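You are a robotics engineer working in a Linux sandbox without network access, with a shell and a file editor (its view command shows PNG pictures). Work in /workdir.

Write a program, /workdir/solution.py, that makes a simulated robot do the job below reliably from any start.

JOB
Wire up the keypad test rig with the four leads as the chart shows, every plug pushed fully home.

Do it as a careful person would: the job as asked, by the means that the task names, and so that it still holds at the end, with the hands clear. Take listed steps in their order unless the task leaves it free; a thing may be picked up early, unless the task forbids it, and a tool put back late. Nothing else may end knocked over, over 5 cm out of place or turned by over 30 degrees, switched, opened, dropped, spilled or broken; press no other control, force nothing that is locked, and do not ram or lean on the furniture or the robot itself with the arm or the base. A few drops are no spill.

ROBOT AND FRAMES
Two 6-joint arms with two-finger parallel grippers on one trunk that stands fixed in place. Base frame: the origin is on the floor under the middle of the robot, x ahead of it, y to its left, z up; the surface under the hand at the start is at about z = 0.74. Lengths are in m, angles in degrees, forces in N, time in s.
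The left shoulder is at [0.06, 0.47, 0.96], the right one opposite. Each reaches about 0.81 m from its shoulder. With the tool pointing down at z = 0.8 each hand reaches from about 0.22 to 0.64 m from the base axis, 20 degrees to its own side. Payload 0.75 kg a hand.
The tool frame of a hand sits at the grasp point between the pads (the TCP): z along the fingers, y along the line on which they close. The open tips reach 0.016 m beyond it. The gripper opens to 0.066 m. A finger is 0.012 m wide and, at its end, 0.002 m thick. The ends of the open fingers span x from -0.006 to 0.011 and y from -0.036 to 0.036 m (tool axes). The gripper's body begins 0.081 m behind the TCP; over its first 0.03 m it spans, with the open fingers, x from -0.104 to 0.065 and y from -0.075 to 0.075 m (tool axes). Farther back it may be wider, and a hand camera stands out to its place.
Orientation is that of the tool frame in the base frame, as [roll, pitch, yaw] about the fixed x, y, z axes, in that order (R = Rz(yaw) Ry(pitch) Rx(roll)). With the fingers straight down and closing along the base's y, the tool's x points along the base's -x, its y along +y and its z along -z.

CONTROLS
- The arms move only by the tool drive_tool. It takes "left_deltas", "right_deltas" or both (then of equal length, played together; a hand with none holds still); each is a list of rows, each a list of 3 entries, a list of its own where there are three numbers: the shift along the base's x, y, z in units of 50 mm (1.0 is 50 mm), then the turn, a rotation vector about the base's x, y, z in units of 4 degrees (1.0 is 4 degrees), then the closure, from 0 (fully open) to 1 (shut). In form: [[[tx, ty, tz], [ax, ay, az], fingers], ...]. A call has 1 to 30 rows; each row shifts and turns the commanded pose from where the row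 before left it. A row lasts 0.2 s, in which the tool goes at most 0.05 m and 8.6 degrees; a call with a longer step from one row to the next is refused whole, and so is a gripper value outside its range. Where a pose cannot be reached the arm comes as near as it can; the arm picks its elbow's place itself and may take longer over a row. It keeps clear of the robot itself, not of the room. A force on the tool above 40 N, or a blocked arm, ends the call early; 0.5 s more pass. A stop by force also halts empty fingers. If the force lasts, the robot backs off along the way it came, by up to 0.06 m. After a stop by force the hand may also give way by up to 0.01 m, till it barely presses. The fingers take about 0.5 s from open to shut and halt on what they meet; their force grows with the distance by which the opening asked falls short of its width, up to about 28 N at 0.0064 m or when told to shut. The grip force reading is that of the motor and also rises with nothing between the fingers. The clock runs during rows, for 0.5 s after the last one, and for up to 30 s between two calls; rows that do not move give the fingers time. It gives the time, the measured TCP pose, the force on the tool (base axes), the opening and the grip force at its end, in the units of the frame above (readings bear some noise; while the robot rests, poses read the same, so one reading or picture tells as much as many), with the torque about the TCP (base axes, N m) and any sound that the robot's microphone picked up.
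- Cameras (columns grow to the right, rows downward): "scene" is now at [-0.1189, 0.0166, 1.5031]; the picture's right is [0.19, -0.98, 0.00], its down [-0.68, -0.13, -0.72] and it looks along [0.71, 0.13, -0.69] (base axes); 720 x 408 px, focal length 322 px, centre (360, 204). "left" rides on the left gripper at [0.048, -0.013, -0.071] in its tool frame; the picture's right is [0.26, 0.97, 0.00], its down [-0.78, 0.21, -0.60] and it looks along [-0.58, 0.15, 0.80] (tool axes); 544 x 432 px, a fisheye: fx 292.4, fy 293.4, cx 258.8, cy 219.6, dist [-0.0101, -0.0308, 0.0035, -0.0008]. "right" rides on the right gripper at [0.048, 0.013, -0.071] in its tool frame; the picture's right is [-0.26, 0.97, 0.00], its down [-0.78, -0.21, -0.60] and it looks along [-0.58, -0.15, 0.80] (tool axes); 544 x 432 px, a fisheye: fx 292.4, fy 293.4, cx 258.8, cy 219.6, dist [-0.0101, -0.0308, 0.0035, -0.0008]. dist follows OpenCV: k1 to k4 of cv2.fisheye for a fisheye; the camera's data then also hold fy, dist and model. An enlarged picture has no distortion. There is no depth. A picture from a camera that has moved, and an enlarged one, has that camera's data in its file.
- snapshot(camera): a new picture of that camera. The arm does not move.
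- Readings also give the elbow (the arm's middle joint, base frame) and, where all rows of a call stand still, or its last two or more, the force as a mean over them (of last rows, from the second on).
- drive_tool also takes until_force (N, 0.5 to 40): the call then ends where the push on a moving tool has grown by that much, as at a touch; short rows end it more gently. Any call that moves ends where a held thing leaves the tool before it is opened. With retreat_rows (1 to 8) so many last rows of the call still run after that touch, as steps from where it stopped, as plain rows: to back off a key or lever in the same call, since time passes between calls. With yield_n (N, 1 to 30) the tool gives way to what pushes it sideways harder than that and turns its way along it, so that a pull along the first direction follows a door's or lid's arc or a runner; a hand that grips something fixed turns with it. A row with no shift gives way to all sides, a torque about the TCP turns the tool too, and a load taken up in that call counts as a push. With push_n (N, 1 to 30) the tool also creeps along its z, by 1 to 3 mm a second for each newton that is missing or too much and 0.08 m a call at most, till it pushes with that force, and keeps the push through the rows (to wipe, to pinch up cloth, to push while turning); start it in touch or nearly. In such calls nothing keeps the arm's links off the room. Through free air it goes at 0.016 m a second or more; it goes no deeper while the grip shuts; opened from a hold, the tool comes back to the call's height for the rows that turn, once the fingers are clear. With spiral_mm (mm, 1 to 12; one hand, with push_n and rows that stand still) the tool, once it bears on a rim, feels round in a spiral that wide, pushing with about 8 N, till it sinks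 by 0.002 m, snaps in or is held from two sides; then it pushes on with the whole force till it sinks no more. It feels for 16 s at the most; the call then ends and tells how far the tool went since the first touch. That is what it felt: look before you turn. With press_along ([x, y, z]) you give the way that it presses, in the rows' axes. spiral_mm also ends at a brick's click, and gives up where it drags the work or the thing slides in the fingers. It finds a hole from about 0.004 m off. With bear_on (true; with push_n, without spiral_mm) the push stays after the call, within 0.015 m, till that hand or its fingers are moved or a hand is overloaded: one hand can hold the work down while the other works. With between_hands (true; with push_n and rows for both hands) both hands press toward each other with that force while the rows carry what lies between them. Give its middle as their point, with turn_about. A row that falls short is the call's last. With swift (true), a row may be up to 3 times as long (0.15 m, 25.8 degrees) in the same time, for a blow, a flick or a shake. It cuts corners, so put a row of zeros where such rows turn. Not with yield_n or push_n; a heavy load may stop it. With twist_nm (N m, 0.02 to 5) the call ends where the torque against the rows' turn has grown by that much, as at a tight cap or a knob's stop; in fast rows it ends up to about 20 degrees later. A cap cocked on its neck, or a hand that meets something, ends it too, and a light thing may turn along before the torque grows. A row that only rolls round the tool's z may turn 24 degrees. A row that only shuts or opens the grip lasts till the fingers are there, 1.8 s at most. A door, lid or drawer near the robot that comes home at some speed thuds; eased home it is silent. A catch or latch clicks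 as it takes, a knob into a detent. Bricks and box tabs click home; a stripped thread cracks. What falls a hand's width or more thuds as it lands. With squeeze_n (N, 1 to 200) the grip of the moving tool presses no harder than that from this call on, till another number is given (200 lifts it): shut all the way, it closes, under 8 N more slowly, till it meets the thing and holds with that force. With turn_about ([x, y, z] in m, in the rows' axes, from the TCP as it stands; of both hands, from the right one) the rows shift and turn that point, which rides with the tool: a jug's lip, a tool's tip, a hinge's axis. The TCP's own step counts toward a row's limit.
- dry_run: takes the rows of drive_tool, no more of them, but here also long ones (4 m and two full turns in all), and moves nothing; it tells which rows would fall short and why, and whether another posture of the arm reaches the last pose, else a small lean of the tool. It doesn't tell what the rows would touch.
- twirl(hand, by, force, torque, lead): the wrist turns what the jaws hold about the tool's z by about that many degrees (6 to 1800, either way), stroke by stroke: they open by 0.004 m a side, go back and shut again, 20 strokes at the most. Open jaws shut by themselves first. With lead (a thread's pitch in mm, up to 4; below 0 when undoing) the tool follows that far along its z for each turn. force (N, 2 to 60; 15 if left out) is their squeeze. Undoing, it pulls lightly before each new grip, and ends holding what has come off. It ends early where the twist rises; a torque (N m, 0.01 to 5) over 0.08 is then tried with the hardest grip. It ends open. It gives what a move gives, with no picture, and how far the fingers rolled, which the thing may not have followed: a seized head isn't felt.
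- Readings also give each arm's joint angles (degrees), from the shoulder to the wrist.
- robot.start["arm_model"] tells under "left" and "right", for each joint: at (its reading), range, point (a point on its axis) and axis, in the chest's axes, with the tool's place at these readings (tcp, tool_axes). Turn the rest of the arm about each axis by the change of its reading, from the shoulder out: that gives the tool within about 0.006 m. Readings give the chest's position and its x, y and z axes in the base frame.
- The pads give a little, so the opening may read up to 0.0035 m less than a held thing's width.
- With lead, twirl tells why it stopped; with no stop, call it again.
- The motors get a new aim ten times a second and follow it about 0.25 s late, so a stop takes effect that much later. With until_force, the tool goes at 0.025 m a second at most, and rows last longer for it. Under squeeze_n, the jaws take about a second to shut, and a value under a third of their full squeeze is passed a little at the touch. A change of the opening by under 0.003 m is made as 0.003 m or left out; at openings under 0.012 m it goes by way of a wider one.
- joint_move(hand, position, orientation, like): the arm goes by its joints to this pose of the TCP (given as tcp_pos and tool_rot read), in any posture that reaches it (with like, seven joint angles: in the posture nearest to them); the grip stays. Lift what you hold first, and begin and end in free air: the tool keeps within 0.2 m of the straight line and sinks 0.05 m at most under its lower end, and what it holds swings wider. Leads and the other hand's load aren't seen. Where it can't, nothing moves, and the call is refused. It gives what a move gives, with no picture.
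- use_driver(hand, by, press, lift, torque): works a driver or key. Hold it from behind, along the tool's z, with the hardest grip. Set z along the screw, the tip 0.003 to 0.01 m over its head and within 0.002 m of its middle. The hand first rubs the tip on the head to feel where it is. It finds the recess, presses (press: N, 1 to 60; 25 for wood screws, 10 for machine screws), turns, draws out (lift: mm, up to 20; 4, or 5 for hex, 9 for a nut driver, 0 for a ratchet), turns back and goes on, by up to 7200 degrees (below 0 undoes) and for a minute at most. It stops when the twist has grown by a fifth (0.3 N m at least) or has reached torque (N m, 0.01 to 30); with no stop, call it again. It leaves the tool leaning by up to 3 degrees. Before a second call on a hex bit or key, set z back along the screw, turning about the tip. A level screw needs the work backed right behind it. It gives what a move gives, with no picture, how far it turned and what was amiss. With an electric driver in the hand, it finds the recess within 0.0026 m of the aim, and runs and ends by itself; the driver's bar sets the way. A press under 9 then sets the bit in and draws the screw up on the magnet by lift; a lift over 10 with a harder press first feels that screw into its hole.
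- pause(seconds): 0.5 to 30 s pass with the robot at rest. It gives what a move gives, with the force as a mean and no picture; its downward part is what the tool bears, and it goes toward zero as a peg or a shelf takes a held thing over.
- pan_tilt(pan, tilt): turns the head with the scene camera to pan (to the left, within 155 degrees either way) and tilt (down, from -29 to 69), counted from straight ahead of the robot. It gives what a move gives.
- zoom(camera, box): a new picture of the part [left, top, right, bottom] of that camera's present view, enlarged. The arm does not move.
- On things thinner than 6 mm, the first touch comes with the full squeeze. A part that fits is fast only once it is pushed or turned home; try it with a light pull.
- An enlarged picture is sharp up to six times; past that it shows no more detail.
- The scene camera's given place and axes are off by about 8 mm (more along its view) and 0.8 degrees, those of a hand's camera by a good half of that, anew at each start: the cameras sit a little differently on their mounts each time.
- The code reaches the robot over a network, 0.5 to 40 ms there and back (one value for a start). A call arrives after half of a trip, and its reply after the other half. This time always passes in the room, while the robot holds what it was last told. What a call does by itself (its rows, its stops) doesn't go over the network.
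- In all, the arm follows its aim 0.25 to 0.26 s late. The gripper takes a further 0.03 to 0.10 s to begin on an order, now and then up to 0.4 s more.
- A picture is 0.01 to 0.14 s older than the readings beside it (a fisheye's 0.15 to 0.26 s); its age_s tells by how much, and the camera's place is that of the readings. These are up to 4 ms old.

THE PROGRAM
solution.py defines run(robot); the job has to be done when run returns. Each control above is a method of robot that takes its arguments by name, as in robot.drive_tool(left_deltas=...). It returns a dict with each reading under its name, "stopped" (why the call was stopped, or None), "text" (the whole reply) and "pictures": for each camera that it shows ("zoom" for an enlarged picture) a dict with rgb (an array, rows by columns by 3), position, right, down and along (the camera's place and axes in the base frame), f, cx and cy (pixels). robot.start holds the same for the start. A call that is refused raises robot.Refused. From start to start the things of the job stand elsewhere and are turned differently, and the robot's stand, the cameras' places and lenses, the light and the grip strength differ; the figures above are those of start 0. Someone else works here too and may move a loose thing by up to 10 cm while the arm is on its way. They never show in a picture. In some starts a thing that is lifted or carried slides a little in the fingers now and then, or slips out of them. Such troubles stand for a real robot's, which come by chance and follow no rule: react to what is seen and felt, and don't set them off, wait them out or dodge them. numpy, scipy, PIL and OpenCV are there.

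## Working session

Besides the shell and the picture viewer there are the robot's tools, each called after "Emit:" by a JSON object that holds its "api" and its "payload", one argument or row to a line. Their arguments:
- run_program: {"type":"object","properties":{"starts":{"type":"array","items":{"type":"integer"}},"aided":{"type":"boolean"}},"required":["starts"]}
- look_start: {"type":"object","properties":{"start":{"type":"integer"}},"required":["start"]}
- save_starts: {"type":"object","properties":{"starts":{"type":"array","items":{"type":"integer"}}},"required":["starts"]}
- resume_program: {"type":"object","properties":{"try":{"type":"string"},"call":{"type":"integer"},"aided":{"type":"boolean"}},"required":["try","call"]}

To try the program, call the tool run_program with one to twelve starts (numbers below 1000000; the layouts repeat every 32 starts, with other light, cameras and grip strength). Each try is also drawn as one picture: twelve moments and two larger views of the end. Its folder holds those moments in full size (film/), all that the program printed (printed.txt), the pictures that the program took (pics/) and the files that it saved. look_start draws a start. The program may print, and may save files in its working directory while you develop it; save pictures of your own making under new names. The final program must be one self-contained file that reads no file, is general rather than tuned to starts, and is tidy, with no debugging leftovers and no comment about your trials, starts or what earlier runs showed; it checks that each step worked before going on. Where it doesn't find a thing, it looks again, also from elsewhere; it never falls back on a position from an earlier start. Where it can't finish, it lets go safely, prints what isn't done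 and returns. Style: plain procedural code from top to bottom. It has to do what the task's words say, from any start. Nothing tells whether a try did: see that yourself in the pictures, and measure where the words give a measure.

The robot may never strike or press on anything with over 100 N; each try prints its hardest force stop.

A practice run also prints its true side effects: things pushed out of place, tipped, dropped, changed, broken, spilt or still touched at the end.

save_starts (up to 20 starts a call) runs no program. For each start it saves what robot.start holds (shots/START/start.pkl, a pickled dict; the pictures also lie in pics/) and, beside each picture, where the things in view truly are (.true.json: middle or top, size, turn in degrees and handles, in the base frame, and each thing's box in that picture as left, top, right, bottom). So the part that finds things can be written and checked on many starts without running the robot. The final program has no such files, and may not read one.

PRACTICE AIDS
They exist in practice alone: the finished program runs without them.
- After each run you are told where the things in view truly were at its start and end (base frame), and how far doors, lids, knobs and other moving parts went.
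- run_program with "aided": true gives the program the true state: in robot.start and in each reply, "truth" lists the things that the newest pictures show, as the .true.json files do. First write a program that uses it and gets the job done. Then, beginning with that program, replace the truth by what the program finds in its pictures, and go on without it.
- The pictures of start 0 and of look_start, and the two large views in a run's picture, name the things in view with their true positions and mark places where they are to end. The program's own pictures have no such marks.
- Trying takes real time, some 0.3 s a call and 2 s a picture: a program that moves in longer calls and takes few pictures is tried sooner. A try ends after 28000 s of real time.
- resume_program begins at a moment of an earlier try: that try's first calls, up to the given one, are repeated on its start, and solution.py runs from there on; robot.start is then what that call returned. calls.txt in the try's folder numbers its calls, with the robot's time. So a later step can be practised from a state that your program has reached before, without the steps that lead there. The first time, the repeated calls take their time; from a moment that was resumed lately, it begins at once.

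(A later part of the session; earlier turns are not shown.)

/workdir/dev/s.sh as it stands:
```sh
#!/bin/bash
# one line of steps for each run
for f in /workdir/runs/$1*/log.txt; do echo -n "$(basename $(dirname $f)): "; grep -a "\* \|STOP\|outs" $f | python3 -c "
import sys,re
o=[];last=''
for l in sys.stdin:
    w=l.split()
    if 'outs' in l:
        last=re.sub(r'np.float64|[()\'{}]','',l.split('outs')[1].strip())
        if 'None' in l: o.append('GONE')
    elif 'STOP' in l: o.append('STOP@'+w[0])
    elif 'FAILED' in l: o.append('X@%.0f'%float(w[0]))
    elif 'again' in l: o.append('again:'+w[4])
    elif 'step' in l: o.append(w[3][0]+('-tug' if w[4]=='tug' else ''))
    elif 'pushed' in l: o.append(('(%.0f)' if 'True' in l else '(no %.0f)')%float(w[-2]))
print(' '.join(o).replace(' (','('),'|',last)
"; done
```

```bash
cd /workdir/dev; cat p5_plan.py p6_plug.py; cat build.py; cat exp.py; cat dbg.py
```

```text
from p4_setup import *

BENCH_MIDDLE = -0.14  # x in the rig frame
CABLE_GAP = 0.022
TRAVEL_Z = 0.115
CARRY_HEIGHT = 0.075
PLATFORM_EDGE, PLATFORM_TOP = 0.18, 0.84
# Rail, camera, motor with wrist, and sensor housing: lower and upper corners in the tool frame.
HAND_BLOCKS = [([-0.02, -0.076, -0.104], [0.032, 0.076, -0.078]), ([0.043, -0.03, -0.095], [0.067, -0.006, -0.071]),
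               ([-0.04, -0.04, -0.22], [0.04, 0.04, -0.104]), ([-0.11, -0.022, -0.145], [-0.06, 0.022, -0.105])]


def block_edges(low, high):
    axes = [np.linspace(a, b, int((b - a) / 0.008) + 2) for a, b in zip(low, high)]
    points = np.stack(np.meshgrid(*axes), -1).reshape(-1, 3)
    return points[(np.isclose(points, low) | np.isclose(points, high)).sum(1) >= 2]


@functools.lru_cache(maxsize=None)
def hand_points(gap):
    fingers = [finger_slice(gap, side, back) for side in (-1, 1) for back in np.arange(0, 0.07, 0.0085)]
    knuckles = ([-0.005, -gap / 2 - 0.036, -0.07], [0.03, gap / 2 + 0.036, -0.03])
    return np.vstack(fingers + [block_edges(*block) for block in HAND_BLOCKS + [knuckles]])


def obstacles():
    """Lower and upper corners, in the rig frame, of the boxes, what stands on them, the wall, the robot and seated plugs."""
    blocks = [([0, middle - width / 2, -1], [BOX_DEPTH, middle + width / 2, lid]) for middle, width, lid, *_ in BOXES]
    blocks += [([0.015, -0.115, -1], [BOX_DEPTH, 0.115, 0.085]), ([-1, 0.54, -1], [1, 1, 1])]
    rig = local_bias([0, 0.1, 0])
    blocks += [([-1, -1, -1], [PLATFORM_EDGE + 0.01 - rig[0, 3], 1, PLATFORM_TOP + 0.01 - rig[2, 3]])]
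    blocks += [([-0.05, SOCKETS[name] - 0.008, -0.012], [0, SOCKETS[name] + 0.008, 0.007]) for name in state["seated"]]
    return np.array(blocks)


def wrist_turn(tool):
    """How far the hand is turned from the arm's bearing at this pose of the rig frame."""
    pose = as_read(tool, local_bias(tool[:3, 3]))
    bearing = posture(pose)[0]
    return aim_angles(pose, bearing)[0] - bearing


def usable(tool, gap, blocks):
    """Whether the arm reaches this pose of the rig frame, with the hand clear of everything."""
    _, distance, bend = posture(as_read(tool, local_bias(tool[:3, 3])))
    if not (0.17 < distance < REACH - 0.004 and 8 < bend < 117 and abs(wrist_turn(tool)) < 162):
        return False
    points = apply(tool, hand_points(gap))
    return np.maximum(blocks[:, :1] - points, points - blocks[:, 1:]).max(2).min() > 0.008


def grasp_gap(colour):
    return 2 * PLUGS[colour]["half"][0] + 0.011


def cable_grasp(heading, roll):
    """The tool in the frame of a piece of cable, with the fingers' lower corners at the cable's middle."""
    rotation = aim(heading, 22, roll)
    return frame(rotation, -rotation @ [0.005, 0, 0.016])


def covered(mask, pose, xs, ys):
    """The share of a patch in a pose's plane that a mask of the bench map covers."""
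    points = np.stack(np.meshgrid(xs, ys, [0.0]), -1)[:, :, 0]
    return sample(mask, map_cell(apply(pose, points))).mean()


def footprint(plug, rear, front, half):
    """A mask of the bench map for a strip along a plug."""
    corners = map_cell(apply(plug, [[rear, -half, 0], [front, -half, 0], [front, half, 0], [rear, half, 0]]))
    return cv2.fillConvexPoly(np.zeros(MAP_SIZE, np.float32), np.round(corners).astype(np.int32), 1)


def plan_grasp(colour, plug, tilt, clutter, blocks):
    """The best way to take a plug so that it can be pushed home: its cost and the tool in the plug's frame."""
    gap = grasp_gap(colour)
    rolls = (0, 8, -8, 16, -16) + (() if PLUGS[colour]["flat"] else (22, -22))
    hemmed = covered(clutter, plug, np.arange(-0.025, -0.006, 0.001), np.arange(-gap / 2 - 0.002, gap / 2 + 0.0025, 0.001))
    crossed = covered(clutter, plug, np.arange(-0.04, 0.014, 0.001), np.arange(-0.01, 0.0105, 0.001))
    for swing, roll in sorted(itertools.product((0, 8, -8, 15, -15), rolls), key=lambda pair: np.hypot(*pair)):
        grasp = grasp_pose(tilt, swing, roll)
        if usable(plug @ grasp, gap + 0.006, blocks):
            return np.hypot(swing, roll) / 8 + min(150 * hemmed, 9) + min(50 * crossed, 2), grasp
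    return None


def trace_cable(score, plug):
    """Poses along the cable, 0.01 m apart from the plug's sleeve on, each with its x toward the plug."""
    score = cv2.GaussianBlur(score, (0, 0), 1.2)
    point, heading = apply(plug, [-BODY - SLEEVE, 0, 0]), np.arctan2(plug[1, 0], plug[0, 0])
    bends, poses, hidden = np.radians(np.arange(-48, 49, 4)), [], 0
    while len(poses) < 30 and hidden < 3:
        backs = -np.stack([np.cos(heading + bends), np.sin(heading + bends), 0 * bends], -1)
        seen = sample(score, map_cell(point + backs[:, None] * np.array([0.008, 0.01, 0.013])[:, None])).mean(1)
        best = np.argmax(seen - 0.15 * np.abs(bends) + 0.15 * (bends == 0) * (seen.max() < 0.2))
        hidden = hidden + 1 if seen[best] < 0.2 else 0
        point, heading = point + 0.01 * backs[best], heading + bends[best]
        poses.append(frame(turn(UP * heading), point))
    return poses[:len(poses) - hidden]


def unit(vectors):
    return vectors / np.maximum(np.linalg.norm(vectors, axis=-1, keepdims=True), 1e-9)


def plan_drag(plug, held_at, length, room, then=None):
    """Places to take the held part of a lead, best first: the cost of where its plug would lie, and the lead's pose."""
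    goals = np.stack(np.meshgrid(np.arange(-0.22, -0.09, 0.02), np.arange(-0.2, 0.41, 0.02)), -1).reshape(-1, 2)
    goals = np.vstack([goals, held_at[:2]])
    rear, front = (np.tile(apply(plug, [x, 0, 0])[:2], (len(goals), 1)) for x in (-BODY - SLEEVE, 0))
    for start, end in [(held_at[:2], goals)] + ([] if then is None else [(goals, then[:2])]):
        for share in np.linspace(0, 1, 30):
            hand = start + share * (end - start)
            rear = hand + unit(rear - hand) * np.minimum(np.linalg.norm(rear - hand, axis=1, keepdims=True), length)
            front = rear + unit(front - rear) * (BODY + SLEEVE)
    axis = unit(front - rear)
    middle = front - axis * BODY / 2
    rig = local_bias([0, 0.1, 0])
    wrist = middle - 0.09 * axis + rig[:2, 3] - SHOULDER[:2]
    cramped = (np.maximum(middle[:, 0] + 0.11, 0) + np.maximum(max(-0.24, 0.3 - rig[0, 3]) - middle[:, 0], 0)
               + np.maximum(np.linalg.norm(wrist, axis=1) - REACH + 0.05, 0) + np.maximum(middle[:, 1] - 0.42, 0)
               + 0.2 * np.maximum(-(unit(wrist) * axis).sum(1) - 0.8, 0))
    free = sample(room, map_cell(middle)[None])[0]
    costs = 100 * (cramped + 0.7 * np.maximum(0.035 - free, 0)) + 5 * np.linalg.norm(goals - held_at[:2], axis=1)
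    headings = np.arctan2(*(rear - goals).T[::-1])
    return [(costs[i], frame(turn(UP * headings[i]), [*goals[i], held_at[2]])) for i in np.argsort(costs)]


def plan_draw(colour, name, plug, grasp, far_plug, room, blocks):
    """Where to take a plug on the way to its socket so that the lead's other plug comes to lie well: cost, tool pose."""
    rear = apply(plug, [-BODY - SLEEVE, 0, 0])
    for cost, goal in plan_drag(far_plug, rear, PLUGS[colour]["cable"] - 0.02, room, state["sockets"][name] - 0.09 * AHEAD):
        tool = shifted(plug @ grasp, goal[:3, 3] - rear + CARRY_HEIGHT * UP)
        if usable(tool, 0.016, blocks):
            return cost, tool
    return 10, None


def note(colour, kind, pose):
    state["tried"].append((colour, kind, pose[:3, 3]))


def tried(colour, kind, pose=None):
    """How often this was noted for a lead since one of its plugs last went home: at a place, or anywhere."""
    return sum(pose is None or np.linalg.norm(pose[:3, 3] - place) < 0.025
               for lead, noted, place in state["tried"] if (lead, noted) == (colour, kind))


def plan_pinch(cable, clutter, blocks):
    """The best way to pinch a piece of cable: cost, the tool in the cable's frame, and the opening of the fingers."""
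    ways = itertools.product((0, 180), (0, 20, -20, 40, -40), (0, 12, -12, 22, -22))
    for end, swing, roll in sorted(ways, key=lambda way: np.hypot(way[1], 2.5 * way[2])):
        gap = CABLE_GAP + 0.00025 * abs(swing)
        grasp = cable_grasp(end + swing, roll)
        between = nudged(cable, [0, 0, np.radians(swing), 0, 0, 0])
        if (covered(clutter, between, np.arange(-0.008, 0.0085, 0.001), np.linspace(-1, 1, 35) * (gap / 2 + 0.003)) < 0.005
                and usable(cable @ grasp, gap, blocks)):
            return np.hypot(swing, 2.5 * roll) / 20, grasp, gap
    return None


def plan_tug(colour, plug, score, clutter, room, blocks):
    """The best way to pull a plug free by its cable: cost, the cable's pose, how to pinch it, and the tool's goal."""
    anchors = [state["sockets"][name] for name in state["wiring"][colour] if name in state["seated"]]
    plans = []
    for count, cable in list(enumerate(trace_cable(score, plug), 1))[1::2]:
        length = 0.01 * count
        spare = PLUGS[colour]["cable"] - length
        pinch = plan_pinch(cable, clutter, blocks) if spare > 0.12 else None
        if pinch is None:
            continue
        effort, grasp, gap = pinch
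        level = cable_grasp(180 * round(aim_angles(grasp)[0] / 180), 0)
        for cost, goal in plan_drag(plug, cable[:3, 3], length, room)[:80]:
            slack = all(np.linalg.norm(goal[:3, 3] - anchor) < spare - 0.04 for anchor in anchors)
            if not (slack and 0.035 < np.linalg.norm(difference(cable, goal)[:3]) < (0.14 if anchors else 0.25)):
                continue
            tools = [tool for tool in (goal @ level, goal @ grasp, frame(cable[:3, :3], goal[:3, 3]) @ grasp)
                     if usable(tool, gap, blocks) and abs(wrist_turn(tool) - wrist_turn(cable @ grasp)) < 120]
            if tools:
                plans.append((cost + effort + 4 * length + 8 * tried(colour, "tug", cable), cable, grasp, gap, tools[0]))
                break
    return min(plans, key=lambda plan: plan[0], default=None)
from p5_plan import *


def finger_cover(gap):
    """Convex parts, in the tool's frame, that take in the fingers and all beside them."""
    return [np.vstack([part, part + [0.002, 0.05 * np.sign(part[0, 1]), 0]]) for parts in finger_shape(gap) for part in parts]


def see_plug(colour, guess, half, sigma):
    """Looks at a plug with the hand's camera; gives its pose in the rig frame, how well it fits, and the picture."""
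    camera = hand_camera()
    guess = inverse(camera) @ guess
    picture = close_up("left", apply(guess, [-0.012, 0, 0]), half)
    score = colour_score(picture["rgb"], state["bench"]["left"], colour)
    shown, hiding = plug_shape(colour)
    fits = []
    for start in (guess, spot_shape(picture, score, (shown, hiding), guess)[0]):
        fingers = [apply(inverse(start) @ state["mount"], part) for part in finger_cover(finger_gap() - 0.001)]
        fits.append(fit_shape(picture, score, (shown, hiding + fingers), start, np.array(sigma)))
    pose, share = fits[1] if fits[1][1] > fits[0][1] + 0.03 else fits[0]
    debug("plug", colour, fits[0][1], fits[1][1], show=(picture, colour, pose))
    return camera @ pose, share, picture


def holds(colour):
    width = 2 * PLUGS[colour]["half"][0]
    return width - 0.0032 < finger_gap() < width + 0.0015


def see_held(colour, held):
    """The pose in the tool's frame of the plug between the fingers (None if it isn't seen), and the picture."""
    twist = 0.03 if PLUGS[colour]["flat"] else 0.001
    for _ in range(3):
        if not holds(colour):
            break
        seen, share, picture = see_plug(colour, tool_pose() @ held, 0.04, [twist, 0.12, 0.03, 0.005, 0.002, 0.005])
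        before, held = held, inverse(tool_pose()) @ seen
        debug("  held", pp(grasp_pose(26) @ held))
        if share > 0.8 or (share > 0.5 and np.linalg.norm(difference(before, held)[:3]) < 0.002):
            return held, picture
    return None, None


def slopes(rgb):
    """Directions of the edges in a picture, much the same however strong the edges are."""
    grey = cv2.GaussianBlur(np.log(cv2.cvtColor(rgb, cv2.COLOR_RGB2GRAY).astype(np.float32) + 25), (0, 0), 0.8)
    slope = np.stack(np.gradient(grey), -1)
    return slope / np.sqrt((slope ** 2).sum(2, keepdims=True) + 0.12 ** 2)


def match_socket(picture, name, colour, held, reach):
    """Matches what shows of a socket and its label between the fingers; gives the likeness and how far off it is."""
    half = PLUGS[colour]["half"]
    pin = block_edges([0, -half[0], -half[1]], [PLUGS[colour]["pin"], half[0], half[1]])
    pin = pin * [1, 0.8, 0.65] if PLUGS[colour]["flat"] else pin * [1, 0.5, 0.5]
    plug = [apply(held, part) for part in plug_shape(colour)[0] + [pin]]
    hidden = silhouette(picture, finger_cover(finger_gap() - 0.001) + plug, state["mount"])
    u, v = np.round(texel(*state["sockets"][name][1:])).astype(int)
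    rows, columns = np.mgrid[v - 70:v + 22, u - 50:u + 50]
    pixels = project(picture, apply(inverse(hand_camera()), face_point(np.stack([columns, rows], -1))))
    shown = cv2.erode(sample(1 - hidden, pixels), np.ones((5, 5))).astype(np.float32)
    seen = slopes(sample(cv2.GaussianBlur(picture["rgb"], (0, 0), 1.8), pixels)) * shown[..., None]
    known = slopes(state["face"][v - 70 - reach:v + 22 + reach, u - 50 - reach:u + 50 + reach])
    energy = cv2.matchTemplate((known ** 2).sum(2), shown, cv2.TM_CCORR) + 20
    likely, shift = peak(cv2.matchTemplate(known, seen, cv2.TM_CCORR) / np.sqrt(energy * ((seen ** 2).sum() + 20)))
    debug("  socket", likely, shift * TEXEL * 1000, keep=(picture, state["bias"], name, colour, held, hand_camera(), finger_gap()))
    return likely, np.r_[0, shift * TEXEL]


def stands_out(picture, name, colour):
    """How far a plug's body stands off its socket, by what has changed in the head's picture; None if it is gone."""
    change = np.abs(picture["rgb"].astype(np.float32) - state["empty"]).max(2)
    score = np.clip(change / np.float32(0.5 * state["bench"]["scene"].max()), 0, 1)
    rig = state["rig_in_head"]
    fits = [fit_shape(picture, score, plug_shape(colour), rig @ seat_pose(name, back, 0),
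                      np.array([0.01, 0.02, 0.02, 0.01, 0.0003, 0.0002]), (0.005, 0.003, 0.002)) for back in (0.002, 0.008)]
    pose, share = max(fits, key=lambda fit: fit[1])
    return -(inverse(rig) @ pose)[0, 3] if share > 0.6 else None
"""Joins the parts into one file without the debugging statements."""
import ast,re,sys,glob
out=[]
for f in sorted(glob.glob('/workdir/dev/p[0-9]*_*.py'),key=lambda f:f.split('/')[-1].replace('_',' ')):
    src=open(f).read();lines=src.split('\n');drop=set()
    for n in ast.walk(ast.parse(src)):
        if isinstance(n,ast.Expr) and isinstance(n.value,ast.Call) and getattr(n.value.func,'id','')=='debug':
            drop|=set(range(n.lineno-1,n.end_lineno))
    keep=[l for i,l in enumerate(lines) if i not in drop and not l.endswith('# DEV') and not re.match(r'from p\d\w* import',l)]
    out.append('\n'.join(keep).strip('\n'))
text=re.sub(r'\n{4,}','\n\n\n','\n\n\n'.join(out))+'\n'
ast.parse(text)
open(sys.argv[1] if len(sys.argv)>1 else '/workdir/solution.py','w').write(text)
print(len(text.split('\n')),'lines; longest',max(map(len,text.split('\n'))))
import pickle,importlib,os
J=importlib.import_module('p9_run')
globals().update({k:v for k,v in vars(J).items() if not k.startswith('__')})
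import dbg; from dbg import pp,extra
dbg.install(J)
def st(tag): r=state['reading'];debug(tag,pp(tool_pose()),r['left_contact_force'],'%.4f'%r['left_finger_gap'],r['left_gripper_force'],r['stopped'],extra(r))
def things(r):
    T=r['truth'];return T['things'] if isinstance(T,dict) else T
def tplug(cam,c,near):
    T=things(call('snapshot',camera=cam))
    t=min([t for t in T if t['name']==c+' plug'],key=lambda t:np.linalg.norm(np.array(t['centre'])-near))
    return np.array(t['centre']),t.get('yaw'),t.get('tilt')
def resume(robot,f):
    o=pickle.load(open(f,'rb'));state.update(o[0]);state['robot']=robot;state['reading']=robot.start
    return o[1:]
def save(*a,f='state.pkl'): pickle.dump(({k:v for k,v in state.items() if k!='robot'},*a),open(f,'wb'))
def true_pose(c):
    p,yaw,tilt=tplug('left',c,tool_pose()[:3,3])
    R=turn([0,0,np.radians(yaw+90)])@turn([0,np.radians(90-tilt),0])
    L=PLUGS[c]['pin'];P=frame(R,p+R@[(L+.038)/2-L,0,0])
    return P
import sys,pickle,numpy as np,cv2
from PIL import Image
np.set_printoptions(precision=1,suppress=True,linewidth=200)
def install(J):
    import viz
    viz.V=J
    n=[0];log=open('log.txt','w')
    def true_tip(c,name,fresh):
        if 'truth' not in J.state: return None
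        if fresh: J.close_up('left',J.apply(J.state['mount'],[0,0,0.008]),0.045)
        T=J.state['truth'];T=T['things'] if isinstance(T,dict) else T
        r=J.state['rig0'];S=np.array([.5255 if r[0,3]>.503 else .4755,min((.065,.115,.165),key=lambda y:abs(y-r[1,3]))+J.SOCKETS[name],.785])
        P=[t for t in T if t['name']==c+' plug']
        if not P: return None
        t=min(P,key=lambda t:np.linalg.norm(np.array(t['centre'])-S))
        yaw=(t.get('yaw',0)+90+90)%180-90
        R=J.turn([0,0,np.radians(yaw)])@J.turn([0,np.radians(90-t.get('tilt',90)),0])
        return np.r_[(np.array(t['centre'])+R@[(J.PLUGS[c]['pin']+.038)/2,0,0]-S)*1000,yaw,t.get('tilt',90)]
    def debug(*a,show=None,map=None,keep=None,tip=None,socket=None,save=None,**k):
        tag='';a=list(a)
        if show is not None:
            p,what,pose=show;n[0]+=1;tag='#%03d'%n[0]
            if isinstance(what,str): im=viz.draw(p,what,pose)
            else:
                im=p['rgb'].copy()
                for q in J.project(p,J.apply(pose,what)): cv2.circle(im,(int(q[0]),int(q[1])),3,(0,255,255),-1)
            cv2.putText(im,tag,(5,22),0,.8,(255,255,255),2)
            Image.fromarray(im).save('d%03d.jpg'%n[0],quality=88)
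            pickle.dump((dict(p),what,pose,dict(J.state['bench']),J.state['mount']),open('d%03d.pkl'%n[0],'wb'))
        if map is not None:
            n[0]+=1;tag='#%03d'%n[0];Image.fromarray(map).save('m%03d.png'%n[0])
            pickle.dump(({k:v for k,v in J.state.items() if k not in('robot','lens')}|{'lens':J.state['lens']},),open('s%03d.pkl'%n[0],'wb'))
            a.append('call %d'%J.state.get('calls',0))
        if save is not None:
            c=J.state.get('calls',0);a.append('call %d'%c)
            pickle.dump(({k:v for k,v in J.state.items() if k!='robot'},*save),open('c%03d.pkl'%c,'wb'))
        if keep is not None:
            pickle.dump((keep,true_tip(keep[3],keep[2],False)),open('k%03d.pkl'%n[0],'wb'))
        if tip is not None: a+=['TRUE',true_tip(tip,socket,'miss' not in a[0])]
        line=' '.join(['%6.1f'%J.state['reading']['t'],tag]+['%.2f'%x if isinstance(x,float) else str(x) for x in a])
        print(line,file=log,flush=True)
    J.HOOK[0]=debug
    return debug
def pp(T):
    from scipy.spatial.transform import Rotation
    return '%s mm %s deg'%(T[:3,3]*1000,Rotation.from_matrix(T[:3,:3]).as_euler('xyz',degrees=True))
def extra(r):
    return [l for l in r['text'].split('\n') if not l.startswith(('left_','right_','t:','chest','head pan','left joints','right joints','truth'))]
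```

```bash
cd /workdir/dev; ./s.sh 050; grep -a -n "outs\|\* \|STOP" /workdir/runs/050_start47/log.txt | tail -20 | cut -c1-330
```

```text
050_start32: y(7) y(11) b(6) b(11) r STOP@380.4(13) r(23) g(8) g(13) | C: 0.1, ROWS: 0.2, A: 0.0, COLS: 0.3, 5 V: -0.1, LAMP: -0.4, TRIG: -0.6, START: -0.2
050_start40: r(no 15)(no 15) STOP@189.1(9) r(15) y(9) y(8) b(9) b-tug b(8) g(9) g(11) again:5(no 11) | 5 V: 0.0, LAMP: -0.2, C: 0.3, ROWS: -0.0, A: 0.5, COLS: 0.2, TRIG: -0.4, START: -0.1
050_start41: r(18) r(17) g(9) g(13) y(9) y-tug y(9) b(8) b(9) | 5 V: 0.9, LAMP: 0.5, TRIG: -0.6, START: -0.2, C: 0.2, ROWS: -0.1, A: 0.2, COLS: 0.3
050_start42: r-tug y(6) y-tug y-tug g-tug y(8) g(7) g(11) r STOP@519.8(6) r(13) b(8) b(8) | C: 0.6, ROWS: -0.1, TRIG: -0.2, START: -0.1, 5 V: 0.4, LAMP: -0.3, A: 0.4, COLS: 0.2
050_start43: y(9) y(9) r(18) r(13) g(11) g X@417 g(14) b(7) b(12) | C: 0.3, ROWS: 0.4, 5 V: 0.4, LAMP: -0.2, TRIG: -0.4, START: -0.1, A: 0.1, COLS: 0.3
050_start44: g(9) g-tug g(14) b(8) b(13) y(8) y(9) r STOP@542.1 STOP@564.0 STOP@601.9 STOP@623.0 STOP@660.7(18) r(19) | TRIG: -0.3, START: -0.1, A: 0.3, COLS: 0.4, C: 0.5, ROWS: 0.3, 5 V: 0.6, LAMP: 0.7
050_start45: g(9) g(13) b(11) b(11) y(8) y(11) r(19) r(13) | TRIG: -0.3, START: -0.0, A: 0.3, COLS: 0.3, C: 0.2, ROWS: 0.5, 5 V: 0.3, LAMP: 0.3
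050_start46: y(9) y(9) r(14) r(13) g(8) g(11) b-tug b(9) b(9) | C: 0.3, ROWS: -0.1, LAMP: 0.9, 5 V: -0.2, TRIG: -0.5, START: -0.1, A: 0.6, COLS: 0.5
050_start47: r-tug X@70 r-tug r(23) STOP@175.6 r(15) g(9) g(12) y(8) y(12) b(8) b(11) GONE g-tug STOP@651.6 X@652 | 5 V: 0.3, LAMP: 0.6, TRIG: -0.5, START: -0.1, C: 0.4, ROWS: 0.4, A: 0.2, COLS: 0.5
238: 317.2  outs {'5 V': np.float64(0.3), 'LAMP': np.float64(0.6), 'TRIG': np.float64(-0.6)}
243: 317.2  * step green connect 1.99 [-118.15  -55.64] [ 0. 26.  0.] START None
289: 368.5  * pushed START True [14.46 -1.76 -1.79] 11.52 1
290: 379.7  outs {'5 V': np.float64(0.3), 'LAMP': np.float64(0.6), 'TRIG': np.float64(-0.6), 'START': np.float64(-0.2)}
294: 379.7  * step yellow connect 0.21 [-154.56  378.12] [ 0. 26.  0.] C [-180.    417.28]
339: 432.9  * pushed C True [12.61 -1.26 -0.68] 8.07 1
340: 442.4  outs {'5 V': np.float64(0.3), 'LAMP': np.float64(0.6), 'TRIG': np.float64(-0.6), 'START': np.float64(-0.2), 'C': np.float64(0.4)}
344: 442.4  * step yellow connect 1.92 [-120.25  -54.59] [ 0. 26.  0.] ROWS None
390: 493.8  * pushed ROWS True [12.86 -1.59 -1.58] 11.74 1
391: 503.7  outs {'5 V': np.float64(0.4), 'LAMP': np.float64(0.6), 'TRIG': np.float64(-0.6), 'START': np.float64(-0.2), 'C': np.float64(0.4), 'ROWS': np.float64(0.5)}
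394: 503.7  * step blue connect 0.41 [-175.54  448.77] [ 0. 26.  0.] A [-175.94  428.05]
439: 553.9  * pushed A True [13.46 -1.02 -0.97] 8.36 1
440: 563.8  outs {'5 V': np.float64(0.4), 'LAMP': np.float64(0.6), 'TRIG': np.float64(-0.6), 'START': np.float64(-0.2), 'C': np.float64(0.3), 'ROWS': np.float64(0.5), 'A': np.float64(0.2)}
443: 563.8  * step blue connect -0.01 [-192.71 -109.21] [ 0. 26.  0.] COLS None
489: 615.9  * pushed COLS True [13.35 -1.26 -1.83] 11.15 1
490: 626.4  outs {'5 V': np.float64(0.4), 'LAMP': np.float64(0.6), 'TRIG': np.float64(-0.6), 'START': None, 'C': np.float64(0.4), 'ROWS': np.float64(0.4), 'A': np.float64(0.2), 'COLS': np.float64(0.5)}
495: 631.9  * step green tug 4.82 [-79.41 169.13] [ 0. 22.  0.] 0.02 [-181.35  159.9 ]
504: 651.6  STOP stopped in row 1 (left hand): the force on the tool passed its limit at 40 N (the readings
506: 651.6  * FAILED
507: 657.6  outs {'5 V': np.float64(0.3), 'LAMP': np.float64(0.6), 'TRIG': np.float64(-0.5), 'START': np.float64(-0.1), 'C': np.float64(0.4), 'ROWS': np.float64(0.4), 'A': np.float64(0.2), 'COLS': np.float64(0.5)}
```

```bash
cd /workdir/dev; awk '$1>515 && $1<720' /workdir/runs/050_start44/log.txt | grep -a "push\|STOP\|lined\|miss" | cut -c1-200 | head -120
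```

```text
 515.6    miss [-38.38   1.7   -0.1 ] [ -48.38 -167.28   -0.16] mm [-45.32  -0.11  -0.23] deg TRUE None
 519.2    miss [-20.69  -0.41  -0.5 ] [ -30.69 -169.4    -0.54] mm [-45.18   0.07  -0.14] deg TRUE None
 522.7    miss [-9.68 -0.51 -0.29] [ -19.68 -169.46   -0.32] mm [-45.08   0.1   -0.36] deg TRUE None
 522.7    lined call 378
 523.5    push [-6.78 -0.51  0.21] 0.00 [-12.6  13.1   4.9] [ -0.49  24.94 -45.09] []
 524.2    push [-4.58 -0.21 -0.09] -0.12 [-12.2  12.3   4.8] [ -0.49  24.94 -45.09] []
 524.9    push [-2.57  0.45  0.71] -0.03 [-12.6  12.    4.8] [ -0.39  24.94 -45.09] []
 525.6    push [-0.91 -0.44  0.23] 0.12 [-15.   14.7   6.8] [ -0.45  24.77 -45.02] []
 526.4    push [-0.86 -0.79  0.12] 0.37 [-18.5  17.5   8.8] [ -0.44  24.55 -44.85] []
 527.1    push [-0.48 -0.65  0.22] 1.10 [-15.4  16.8   6.7] [ -0.16  24.28 -44.92] []
 527.8    push [ 0.29 -0.29  0.29] 1.73 [-13.1  12.7   3.7] [ -0.46  24.78 -44.71] []
 528.5    push [ 0.99 -0.59  0.09] 2.25 [-18.8  19.3   6.9] [ -0.46  24.78 -44.71] []
 529.2    push [ 1.04 -0.76  0.19] 2.79 [-17.3  14.9   6.4] [ -0.38  24.51 -44.76] []
 529.9    push [ 1.41 -1.09  0.2 ] 3.52 [-13.3  13.3   6.3] [ -0.51  24.46 -44.97] []
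 530.6    push [ 1.76 -1.02  0.1 ] 4.72 [-11.8   9.8   5.1] [ -0.59  24.73 -44.91] []
 531.4    push [ 3.07 -1.44 -0.22] 5.92 [-23.7  20.2   6.6] [ -0.74  24.91 -44.97] []
 532.1    push [ 3.3  -1.53 -0.32] 7.12 [-17.5  12.7   6.3] [ -0.54  24.9  -44.99] []
 532.8    push [ 3.52 -1.6  -0.39] 8.32 [-7.3  2.2  3.7] [ -0.88  25.22 -45.01] []
 533.5    push [ 3.8  -2.19 -0.46] 9.52 [-20.   11.4   5.1] [ -1.04  25.26 -45.1 ] []
 534.2    push [ 3.91 -2.23 -0.56] 10.72 [-14.6   6.2   4.4] [ -1.33  25.53 -45.03] []
 534.9    push [ 3.8  -2.37 -0.58] 11.92 [-9.5  0.   2.9] [ -1.3   25.44 -45.15] []
 535.7    push [ 4.03 -2.6  -0.74] 13.12 [-7.2 -3.5  1.6] [ -1.47  25.71 -45.39] []
 536.5    push [ 3.97 -2.63 -1.04] 14.32 [-3.9 -9.5 -0.5] [ -1.94  26.25 -45.26] []
 537.4    push [ 4.02 -2.91 -1.23] 15.52 [-4.  -9.5 -3.3] [ -2.43  26.88 -45.62] []
 538.1    push [ 4.25 -2.72 -0.9 ] 16.72 [  2.3 -17.6  -5.9] [ -2.68  27.19 -45.64] []
 538.8    push [ 4.02 -2.95 -0.89] 17.92 [  4.1 -20.5  -8. ] [ -2.82  27.15 -45.85] []
 539.5    push [ 3.94 -3.   -0.93] 19.12 [  4.1 -21.2  -8.5] [ -3.14  27.52 -45.96] []
 540.2    push [ 3.94 -3.17 -0.85] 20.32 [  0.1 -19.7  -9.1] [ -3.4   27.71 -46.01] []
 541.0    push [ 3.63 -1.75 -0.07] 21.52 [  4.5 -25.4  -9.9] [ -3.66  27.89 -46.05] []
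 542.1  STOP stopped in row 1 (left hand): the arm was blocked; the commanded pose is now the measured 
 542.1    push [3.86 0.31 1.18] 22.72 [-5.5  6.7  2.9] [ -3.66  28.02 -46.03] ['stops so far: 1']
 542.8    push [ 3.92 -0.03  1.25] 0.00 [-16.7  15.    6.1] [ -3.5   27.71 -46.  ] ['stops so far: 1']
 543.5    push [ 3.8  -0.48  1.24] 0.73 [-11.6  12.5   5.6] [ -3.67  27.75 -45.77] ['stops so far: 1']
 544.2    push [ 3.9  -0.58  1.14] 1.50 [-16.7  15.7   6.1] [ -3.67  27.75 -45.77] ['stops so far: 1']
 544.9    push [ 3.81 -0.63  1.09] 2.22 [-11.8  10.7   6. ] [ -3.47  27.62 -45.81] ['stops so far: 1']
 545.6    push [ 4.09 -1.06  0.97] 2.99 [-21.6  18.9   6.8] [ -3.45  27.53 -45.94] ['stops so far: 1']
 546.4    push [ 4.22 -0.89  0.71] 3.65 [-10.3   9.4   3.8] [ -3.5   27.7  -45.69] ['stops so far: 1']
 548.7    push [ 4.46 -1.96  0.35] 6.15 [-14.2   8.3   4.6] [ -3.98  28.25 -45.85] ['stops so far: 1']
 551.0    push [ 4.7  -2.18  0.13] 8.65 [-17.9  11.4   3.8] [ -3.93  28.43 -45.92] ['stops so far: 1']
 553.4    push [ 4.6  -2.66 -0.13] 11.15 [-7.9 -0.3 -1.1] [ -4.62  28.99 -46.06] ['stops so far: 1']
 555.9    push [ 4.88 -2.85 -0.3 ] 13.65 [-11.8   1.2  -1.9] [ -4.69  29.45 -46.37] ['stops so far: 1']
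 558.2    push [ 4.88 -3.   -0.25] 16.15 [-8.9 -4.4 -3. ] [ -4.88  29.59 -46.33] ['stops so far: 1']
 560.6    push [ 5.06 -3.28 -0.07] 18.65 [-14.4  -2.1  -3.7] [ -5.54  30.05 -46.28] ['stops so far: 1']
 562.9    push [ 5.33 -3.27 -0.13] 21.15 [  2.  -20.1  -8.3] [ -5.95  30.77 -46.71] ['stops so far: 1']
 564.0  STOP stopped in row 4 (left hand): the arm was blocked; the commanded pose is now the measured 
 564.0    push [ 5.01 -2.41  0.92] 23.65 [-8.6  9.9  3.6] [ -6.47  30.64 -46.7 ] ['stops so far: 2']
 575.2    miss [-43.53  -5.36   7.11] [ -53.52 -174.05    7.13] mm [-45.39   0.42  -1.91] deg TRUE None
 579.2    miss [-20.04  -0.48   0.41] [ -30.04 -169.62    0.26] mm [-45.32  -0.61   0.71] deg TRUE None
 582.6    miss [-9.35  0.39 -0.24] [ -19.35 -168.71   -0.35] mm [-45.32  -0.34   0.47] deg TRUE None
 582.6    lined call 434
 583.5    push [-6.65  0.39  0.26] 0.00 [-12.2  12.3   4.8] [  0.89  26.25 -45.33] ['stops so far: 2']
 584.2    push [-4.15 -0.21 -0.34] -0.06 [-13.2  13.6   4.9] [  0.89  26.25 -45.33] ['stops so far: 2']
 584.9    push [-1.15 -0.21  0.26] -0.06 [-12.9  11.3   4.6] [  0.89  26.25 -45.33] ['stops so far: 2']
 585.6    push [-0.08 -0.77  0.51] -0.22 [-14.6  15.5   5.3] [  0.88  26.12 -45.36] ['stops so far: 2']
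 586.3    push [-0.03 -0.99  0.47] 0.22 [-18.5  18.2   8.2] [  0.95  25.86 -45.1 ] ['stops so far: 2']
 587.0    push [-0.09 -1.36  0.42] 0.98 [-13.8  13.5   7. ] [  0.73  25.73 -45.11] ['stops so far: 2']
 587.8    push [ 0.01 -1.3   0.55] 1.76 [-3.5  1.8  3.2] [  0.67  25.78 -45.2 ] ['stops so far: 2']
 588.5    push [ 0.94 -1.28  0.45] 2.50 [-10.5   8.8   3.1] [  0.49  26.05 -45.14] ['stops so far: 2']
 589.2    push [ 1.16 -1.19  0.41] 2.98 [-13.7  12.7   4.3] [  0.27  26.28 -44.98] ['stops so far: 2']
 589.9    push [ 1.96 -1.17  0.3 ] 3.68 [-18.7  14.7   6.1] [  0.4   26.18 -45.11] ['stops so far: 2']
 590.7    push [ 2.27 -1.    0.28] 4.88 [-16.6  12.6   4.3] [  0.43  26.23 -44.9 ] ['stops so far: 2']
 591.4    push [ 2.43 -1.48  0.3 ] 6.08 [-17.7  12.2   5.1] [  0.2   26.19 -45.1 ] ['stops so far: 2']
 592.1    push [ 3.22 -1.3   0.54] 7.28 [-10.7   6.2   2.5] [  0.23  26.58 -45.02] ['stops so far: 2']
 592.9    push [ 3.29 -1.59  0.42] 8.48 [-17.3   9.4   3.6] [  0.15  26.5  -45.14] ['stops so far: 2']
 593.6    push [ 3.49 -1.72  0.46] 9.68 [-11.2   4.4   2.1] [  0.09  26.54 -45.23] ['stops so far: 2']
 594.4    push [ 3.69 -1.82  0.46] 10.88 [-10.    0.2   0.8] [  0.09  26.54 -45.23] ['stops so far: 2']
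 595.1    push [ 4.   -1.79  0.28] 12.08 [-13.2   1.8   2.9] [ -0.26  26.86 -45.24] ['stops so far: 2']
 595.8    push [ 4.2  -1.76  0.25] 13.28 [-10.3  -0.4   0.9] [ -0.58  27.09 -45.08] ['stops so far: 2']
 596.5    push [ 4.44 -2.28  0.14] 14.48 [-4.7 -9.  -0.7] [ -0.66  27.35 -45.63] ['stops so far: 2']
 597.2    push [ 4.41 -2.64  0.09] 15.68 [-7.9 -6.9 -0.6] [ -1.06  27.5  -45.58] ['stops so far: 2']
 598.0    push [ 4.65 -2.64 -0.03] 16.88 [ -1.5 -14.2  -3.1] [ -1.21  27.82 -45.91] ['stops so far: 2']
 598.7    push [ 4.65 -2.79  0.01] 18.08 [ -1.7 -15.3  -4.7] [ -1.41  27.96 -45.87] ['stops so far: 2']
 599.4    push [ 4.79 -2.56 -0.24] 19.28 [ -4.  -14.8  -6. ] [ -1.5   28.23 -46.11] ['stops so far: 2']
 600.1    push [ 4.58 -2.71 -0.25] 20.48 [  2.2 -22.7  -6.4] [ -1.81  28.38 -46.37] ['stops so far: 2']
 600.9    push [ 4.83 -2.2  -0.24] 21.68 [  2.7 -22.8  -8.5] [ -2.31  29.01 -46.1 ] ['stops so far: 2']
 601.9  STOP stopped in row 1 (left hand): the arm was blocked; the commanded pose is now the measured 
 601.9    push [ 5.03 -0.9   0.96] 22.88 [-7.4  7.7  3.2] [ -2.13  28.89 -46.45] ['stops so far: 3']
 602.6    push [ 5.07 -1.46  0.9 ] 0.00 [-17.5  17.9   6.8] [ -2.    28.52 -46.33] ['stops so far: 3']
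 603.3    push [ 5.11 -1.87  0.89] 0.75 [-19.5  18.2   6.9] [ -2.08  28.29 -46.17] ['stops so far: 3']
 604.0    push [ 5.14 -1.7   0.92] 1.50 [-16.8  17.    5.2] [ -2.13  28.47 -45.92] ['stops so far: 3']
 604.8    push [ 5.01 -1.76  0.87] 2.25 [-2.   2.3  3.1] [ -2.14  28.33 -45.95] ['stops so far: 3']
 605.5    push [ 5.   -2.    0.86] 3.05 [-9.3  5.6  4.7] [ -2.11  28.25 -46.07] ['stops so far: 3']
 607.8    push [ 5.   -2.51  0.32] 5.55 [-3.8 -1.   0.2] [ -2.76  29.27 -46.53] ['stops so far: 3']
 610.1    push [ 5.04 -2.62  0.2 ] 8.05 [-3.4 -5.4 -2.6] [ -3.11  29.73 -46.51] ['stops so far: 3']
 612.4    push [ 5.21 -2.32  0.38] 10.55 [-9.9  0.  -2.8] [ -3.26  30.18 -46.5 ] ['stops so far: 3']
 614.8    push [ 4.85 -2.8   0.39] 13.05 [-8.4 -4.1 -3.4] [ -3.91  30.43 -46.6 ] ['stops so far: 3']
 617.2    push [ 4.66 -3.16  0.42] 15.55 [ -1.1 -13.3  -6. ] [ -4.11  30.64 -46.96] ['stops so far: 3']
 619.5    push [ 4.84 -2.71  0.56] 18.05 [ -1.2 -15.6  -9.7] [ -4.6   31.48 -47.03] ['stops so far: 3']
 621.8    push [ 4.73 -2.84  0.79] 20.55 [ -6.3 -11.5  -7.9] [ -5.07  31.81 -47.03] ['stops so far: 3']
 623.0  STOP stopped in row 4 (left hand): the arm was blocked; the commanded pose is now the measured 
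 623.0    push [ 4.62 -2.07  1.53] 23.05 [-11.3  11.6   2.7] [ -5.24  31.44 -46.9 ] ['stops so far: 4']
 633.5    miss [-43.73  -4.09   3.22] [ -53.73 -172.86    3.41] mm [-45.3    1.37  -1.44] deg TRUE None
 637.8    miss [-18.63  -0.54  -1.32] [ -28.63 -169.73   -1.48] mm [-45.4   -0.67   0.92] deg TRUE None
 641.2    miss [-9.71  0.18  1.45] [ -19.7  -168.93    1.4 ] mm [-45.43  -0.04   0.49] deg TRUE None
 641.2    lined call 489
 642.0    push [-8.2  -0.17  1.8 ] 0.00 [-11.4  11.8   3.6] [  0.95  27.87 -45.41] ['stops so far: 4']
 642.7    push [-4.8   0.63  1.4 ] 0.32 [-11.6  12.    4.9] [  0.95  27.87 -45.41] ['stops so far: 4']
 643.4    push [-3.12 -0.18  0.45] 0.03 [-12.   13.5   4.5] [  1.04  27.74 -45.45] ['stops so far: 4']
 644.1    push [-0.32 -0.68  1.35] 0.29 [-13.   12.5   3.9] [  1.04  27.74 -45.45] ['stops so far: 4']
 644.8    push [ 1.06 -1.2   0.92] 0.20 [-14.6  14.7   4.2] [  1.01  27.69 -45.35] ['stops so far: 4']
 645.6    push [ 1.19 -1.58  0.73] 0.55 [-17.6  19.1   7.1] [  1.08  27.29 -45.13] ['stops so far: 4']
 646.4    push [ 1.04 -1.85  0.73] 1.30 [-7.7  5.7  3.5] [  0.77  27.3  -45.11] ['stops so far: 4']
 647.1    push [ 1.87 -1.57  0.76] 2.13 [-4.2  3.4  2.8] [  0.53  27.62 -45.14] ['stops so far: 4']
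 647.8    push [ 1.94 -1.78  0.66] 2.65 [-7.8  4.   2.3] [  0.32  27.62 -45.12] ['stops so far: 4']
 648.5    push [ 2.17 -1.57  0.77] 3.42 [-0.1 -0.7  1.2] [  0.02  27.98 -44.93] ['stops so far: 4']
 649.2    push [ 2.16 -1.84  0.68] 4.62 [ 0.7 -7.3  0.4] [  0.49  27.58 -45.35] ['stops so far: 4']
 650.0    push [ 2.93 -1.94  0.46] 5.82 [ 0.9 -7.7 -1.3] [ -0.57  28.67 -45.66] ['stops so far: 4']
 650.8    push [ 3.   -2.02  0.42] 7.02 [-9.3  1.  -0.4] [ -0.7   28.63 -45.56] ['stops so far: 4']
 651.5    push [ 3.16 -1.78  0.5 ] 8.22 [ 1.5 -9.4 -2.9] [ -0.56  28.8  -45.64] ['stops so far: 4']
 652.2    push [ 3.01 -2.12  0.49] 9.42 [-1.1 -8.7 -2.4] [ -0.74  28.73 -45.74] ['stops so far: 4']
 652.9    push [ 3.32 -1.84  0.19] 10.62 [  5.9 -16.   -4.6] [ -1.13  29.49 -45.76] ['stops so far: 4']
 653.6    push [ 3.07 -2.21  0.19] 11.82 [ -2.4 -10.5  -5.5] [ -1.44  29.5  -45.73] ['stops so far: 4']
 654.3    push [ 2.94 -2.37  0.25] 13.02 [  1.2 -15.4  -7.1] [ -1.45  29.37 -45.76] ['stops so far: 4']
 655.0    push [ 2.88 -2.06  0.41] 14.22 [  6.6 -22.5  -8. ] [ -1.88  29.89 -46.13] ['stops so far: 4']
 655.7    push [ 2.95 -1.76  0.59] 15.42 [ -0.6 -14.6  -7.2] [ -1.75  29.65 -45.99] ['stops so far: 4']
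 656.5    push [ 3.19 -1.22  0.92] 16.62 [  2.7 -18.1  -8. ] [ -1.9   29.97 -46.01] ['stops so far: 4']
 657.2    push [ 3.19 -1.27  1.07] 17.82 [ -0.9 -17.2  -7.7] [ -1.71  29.83 -46.05] ['stops so far: 4']
 657.9    push [ 3.59 -1.17  1.37] 19.02 [ -0.8 -14.8  -9.6] [ -2.1   30.11 -45.97] ['stops so far: 4']
 658.6    push [ 4.24 -0.84  1.66] 20.22 [  0.9 -18.   -7.2] [ -2.3   30.52 -46.16] ['stops so far: 4']
 659.4    push [ 4.1  -1.25  1.71] 21.42 [ -7.1 -12.4  -6.2] [ -2.41  30.4  -46.19] ['stops so far: 4']
```

```bash
cd /workdir/dev; awk '$1>659 && $1<800' /workdir/runs/050_start44/log.txt | grep -a "push\|STOP\|lined\|miss" | cut -c1-110 | head -70; echo; awk '$1>600 && $1<617' /workdir/runs/050_start47/log.txt | grep -a "push" | cut -c1-110
```

```text
 659.4    push [ 4.1  -1.25  1.71] 21.42 [ -7.1 -12.4  -6.2] [ -2.41  30.4  -46.19] ['stops so far: 4']
 660.1    push [ 4.1  -1.15  1.81] 22.62 [ -5.  -16.   -7.5] [ -2.41  30.4  -46.19] ['stops so far: 4']
 660.7  STOP stopped in row 1 (left hand): the arm was blocked; the commanded pose is now the measured 
 660.7    push [4.1  0.11 2.35] 23.82 [-5.   6.   4.4] [ -2.48  30.45 -46.27] ['stops so far: 5']
 661.5    push [ 4.07 -0.14  2.39] 0.00 [-17.3  18.1   6.1] [ -2.15  30.08 -46.18] ['stops so far: 5']
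 662.3    push [ 4.23 -0.29  2.57] 0.79 [-17.   17.6   5.8] [ -2.12  29.84 -46.03] ['stops so far: 5']
 663.0    push [ 4.33 -0.31  2.49] 1.53 [-17.2  15.1   5.3] [ -2.24  29.93 -45.9 ] ['stops so far: 5']
 663.7    push [ 4.34 -0.25  2.59] 2.28 [-10.7  10.5   4.8] [ -2.14  29.93 -45.9 ] ['stops so far: 5']
 664.4    push [ 4.33 -0.89  2.47] 3.06 [-17.1  13.9   5.9] [ -2.12  29.84 -46.03] ['stops so far: 5']
 666.7    push [ 5.09 -1.4   2.2 ] 5.56 [-20.1  16.7   5.1] [ -2.17  30.16 -46.05] ['stops so far: 5']
 669.1    push [ 5.38 -1.94  2.05] 8.06 [-14.5   8.2   3.7] [ -2.58  30.45 -46.27] ['stops so far: 5']
 671.5    push [ 6.37 -1.59  1.82] 10.56 [-21.3  14.7   4.7] [ -2.63  30.9  -46.26] ['stops so far: 5']
 673.8    push [ 7.32 -2.12  1.89] 13.06 [-19.1   9.5   3.6] [ -2.86  30.85 -46.15] ['stops so far: 5']
 676.1    push [ 8.26 -2.25  1.69] 15.56 [-14.    1.   -0.5] [ -2.78  31.01 -46.43] ['stops so far: 5']
 678.4    push [ 9.82 -2.17  1.89] 18.06 [-18.5   5.6  -2.4] [ -3.62  31.95 -46.66] ['heard: snap']
 678.4  * pushed 5 V True [ 9.82 -2.17  1.89] 18.06 0.40
 720.9    miss [-39.32  -0.54  -0.46] [-49.32 -78.42  -0.6 ] mm [-25.44  -0.75  -0.53] deg TRUE None
 724.7    miss [-19.09   0.03   0.58] [-29.09 -77.96   0.53] mm [-25.    -0.22   0.09] deg TRUE None
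 728.1    miss [-10.     0.16  -0.22] [-20.   -77.84  -0.34] mm [-24.82  -0.6    0.17] deg TRUE None
 728.1    lined call 561
 728.9    push [-7.8  -0.18  0.69] 0.00 [-10.6  10.5   2.8] [  0.1   26.94 -24.9 ] ['stops so far: 5']
 729.6    push [-4.99  0.03  0.11] 0.12 [-10.8  10.3   3.2] [  0.15  26.96 -25.  ] ['stops so far: 5']
 730.3    push [-2.2  -0.88  0.79] -0.00 [-11.   10.6   2.7] [  0.1   26.94 -24.9 ] ['stops so far: 5']
 731.0    push [ 0.17 -1.1   0.03] -0.12 [-14.5  13.5   6.7] [  0.09  26.82 -24.83] ['stops so far: 5']
 731.7    push [ 0.03 -1.27  0.06] -0.07 [-14.1  14.8   3.7] [ -0.02  26.69 -24.75] ['stops so far: 5']
 732.4    push [ 0.06 -1.39  0.04] 1.00 [-11.3   8.2   4.5] [ -0.19  26.46 -24.68] ['stops so far: 5']
 733.1    push [ 1.02 -1.06 -0.02] 2.00 [-5.7  2.7  3.2] [ -0.17  26.72 -24.83] ['stops so far: 5']
 733.8    push [ 1.23 -1.01 -0.12] 2.63 [-9.3  4.8  2.4] [ -0.07  26.71 -24.84] ['stops so far: 5']
 734.5    push [ 1.39 -1.21 -0.22] 3.56 [-14.2   9.5   4. ] [ -0.47  26.73 -24.82] ['stops so far: 5']
 735.3    push [ 2.57 -1.28 -0.15] 4.76 [-9.   4.6  3.3] [ -0.55  27.07 -24.85] ['stops so far: 5']
 736.0    push [ 2.65 -1.45 -0.27] 5.96 [-18.1  12.9   2.9] [ -0.7   27.05 -24.75] ['stops so far: 5']
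 736.7    push [ 2.87 -1.44 -0.22] 7.16 [-13.6   7.6   1.5] [ -0.74  27.16 -24.73] ['stops so far: 5']
 737.4    push [ 3.08 -1.33 -0.2 ] 8.36 [-9.5  3.2  1.9] [ -0.69  27.18 -24.83] ['stops so far: 5']
 738.1    push [ 3.37 -1.38 -0.3 ] 9.56 [-12.9   4.4   1.8] [ -0.79  27.18 -24.82] ['stops so far: 5']
 738.8    push [ 3.89 -1.72 -0.13] 10.76 [-15.1   5.6   1.2] [ -0.88  27.31 -24.89] ['stops so far: 5']
 739.5    push [ 4.   -1.72 -0.2 ] 11.96 [-15.8   6.8   1.4] [ -0.97  27.4  -24.78] ['stops so far: 5']
 740.2    push [ 4.11 -1.81 -0.18] 13.16 [-12.9   3.1   1.2] [ -0.92  27.42 -24.87] ['stops so far: 5']
 741.0    push [ 4.62 -1.86 -0.33] 14.36 [-11.8   0.3   1.2] [ -1.07  27.53 -24.85] ['stops so far: 5']
 741.7    push [ 4.81 -1.91 -0.48] 15.56 [-15.6   2.2   0.4] [ -1.41  27.64 -24.81] ['stops so far: 5']
 742.4    push [ 4.92 -2.01 -0.44] 16.76 [-18.8   5.2   0.2] [ -1.5   27.73 -24.7 ] ['stops so far: 5']
 743.1    push [ 5.11 -2.38 -0.62] 17.96 [-9.9 -5.9 -0.1] [ -1.46  27.71 -25.08] ['stops so far: 5']
 743.8    push [ 8.11 -1.47  0.44] 19.16 [-9.9 -4.8 -2.6] [ -1.59  28.2  -25.28] ['heard: snap']
 743.8  * pushed LAMP True [ 8.11 -1.47  0.44] 19.16 0

 603.0    push [-7.63  1.07 -0.38] 0.00 [-8.6  8.3  3.3] [-1.18 26.3  -1.23] ['stops so far: 1']
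 603.8    push [-5.23 -0.58  0.73] 0.22 [-8.8  9.   3.2] [-1.28 26.31 -1.23] ['stops so far: 1']
 604.5    push [-3.13  0.22  0.43] 0.27 [-9.2  8.5  1.5] [-1.28 26.31 -1.23] ['stops so far: 1']
 605.2    push [-0.23  0.52  0.63] 0.49 [-10.5   8.8   2.6] [-1.28 26.31 -1.23] ['stops so far: 1']
 605.9    push [ 1.65 -0.9  -0.33] 0.27 [-10.1  10.4   2.4] [-1.33 26.21 -1.13] ['stops so far: 1']
 606.7    push [ 2.03 -0.95 -0.38] 0.60 [-12.   10.9   3.3] [-1.43 26.11 -1.13] ['stops so far: 1']
 607.4    push [ 2.65 -0.61 -0.53] 1.73 [-9.5  8.2  3.4] [-1.39 26.21 -1.04] ['stops so far: 1']
 608.1    push [ 3.43 -0.81 -0.68] 2.73 [-14.9  12.    3.6] [-1.25 26.11 -0.95] ['stops so far: 1']
 608.9    push [ 3.81 -0.87 -0.73] 3.65 [-11.3   6.9   3. ] [-1.35 26.01 -0.95] ['stops so far: 1']
 611.2    push [ 8.43 -0.86 -0.89] 6.15 [-2.  -5.8  4.8] [-0.8  26.09 -0.88] ['stops so far: 1']
 613.6    push [10.31 -1.2  -1.64] 8.65 [-4.8 -4.5  5.3] [-0.85 26.   -0.97] ['stops so far: 1']
 615.9    push [13.35 -1.26 -1.83] 11.15 [-4.1 -6.   3.3] [-0.8  26.19 -0.88] ['heard: snap']
 615.9  * pushed COLS True [13.35 -1.26 -1.83] 11.15 1
```

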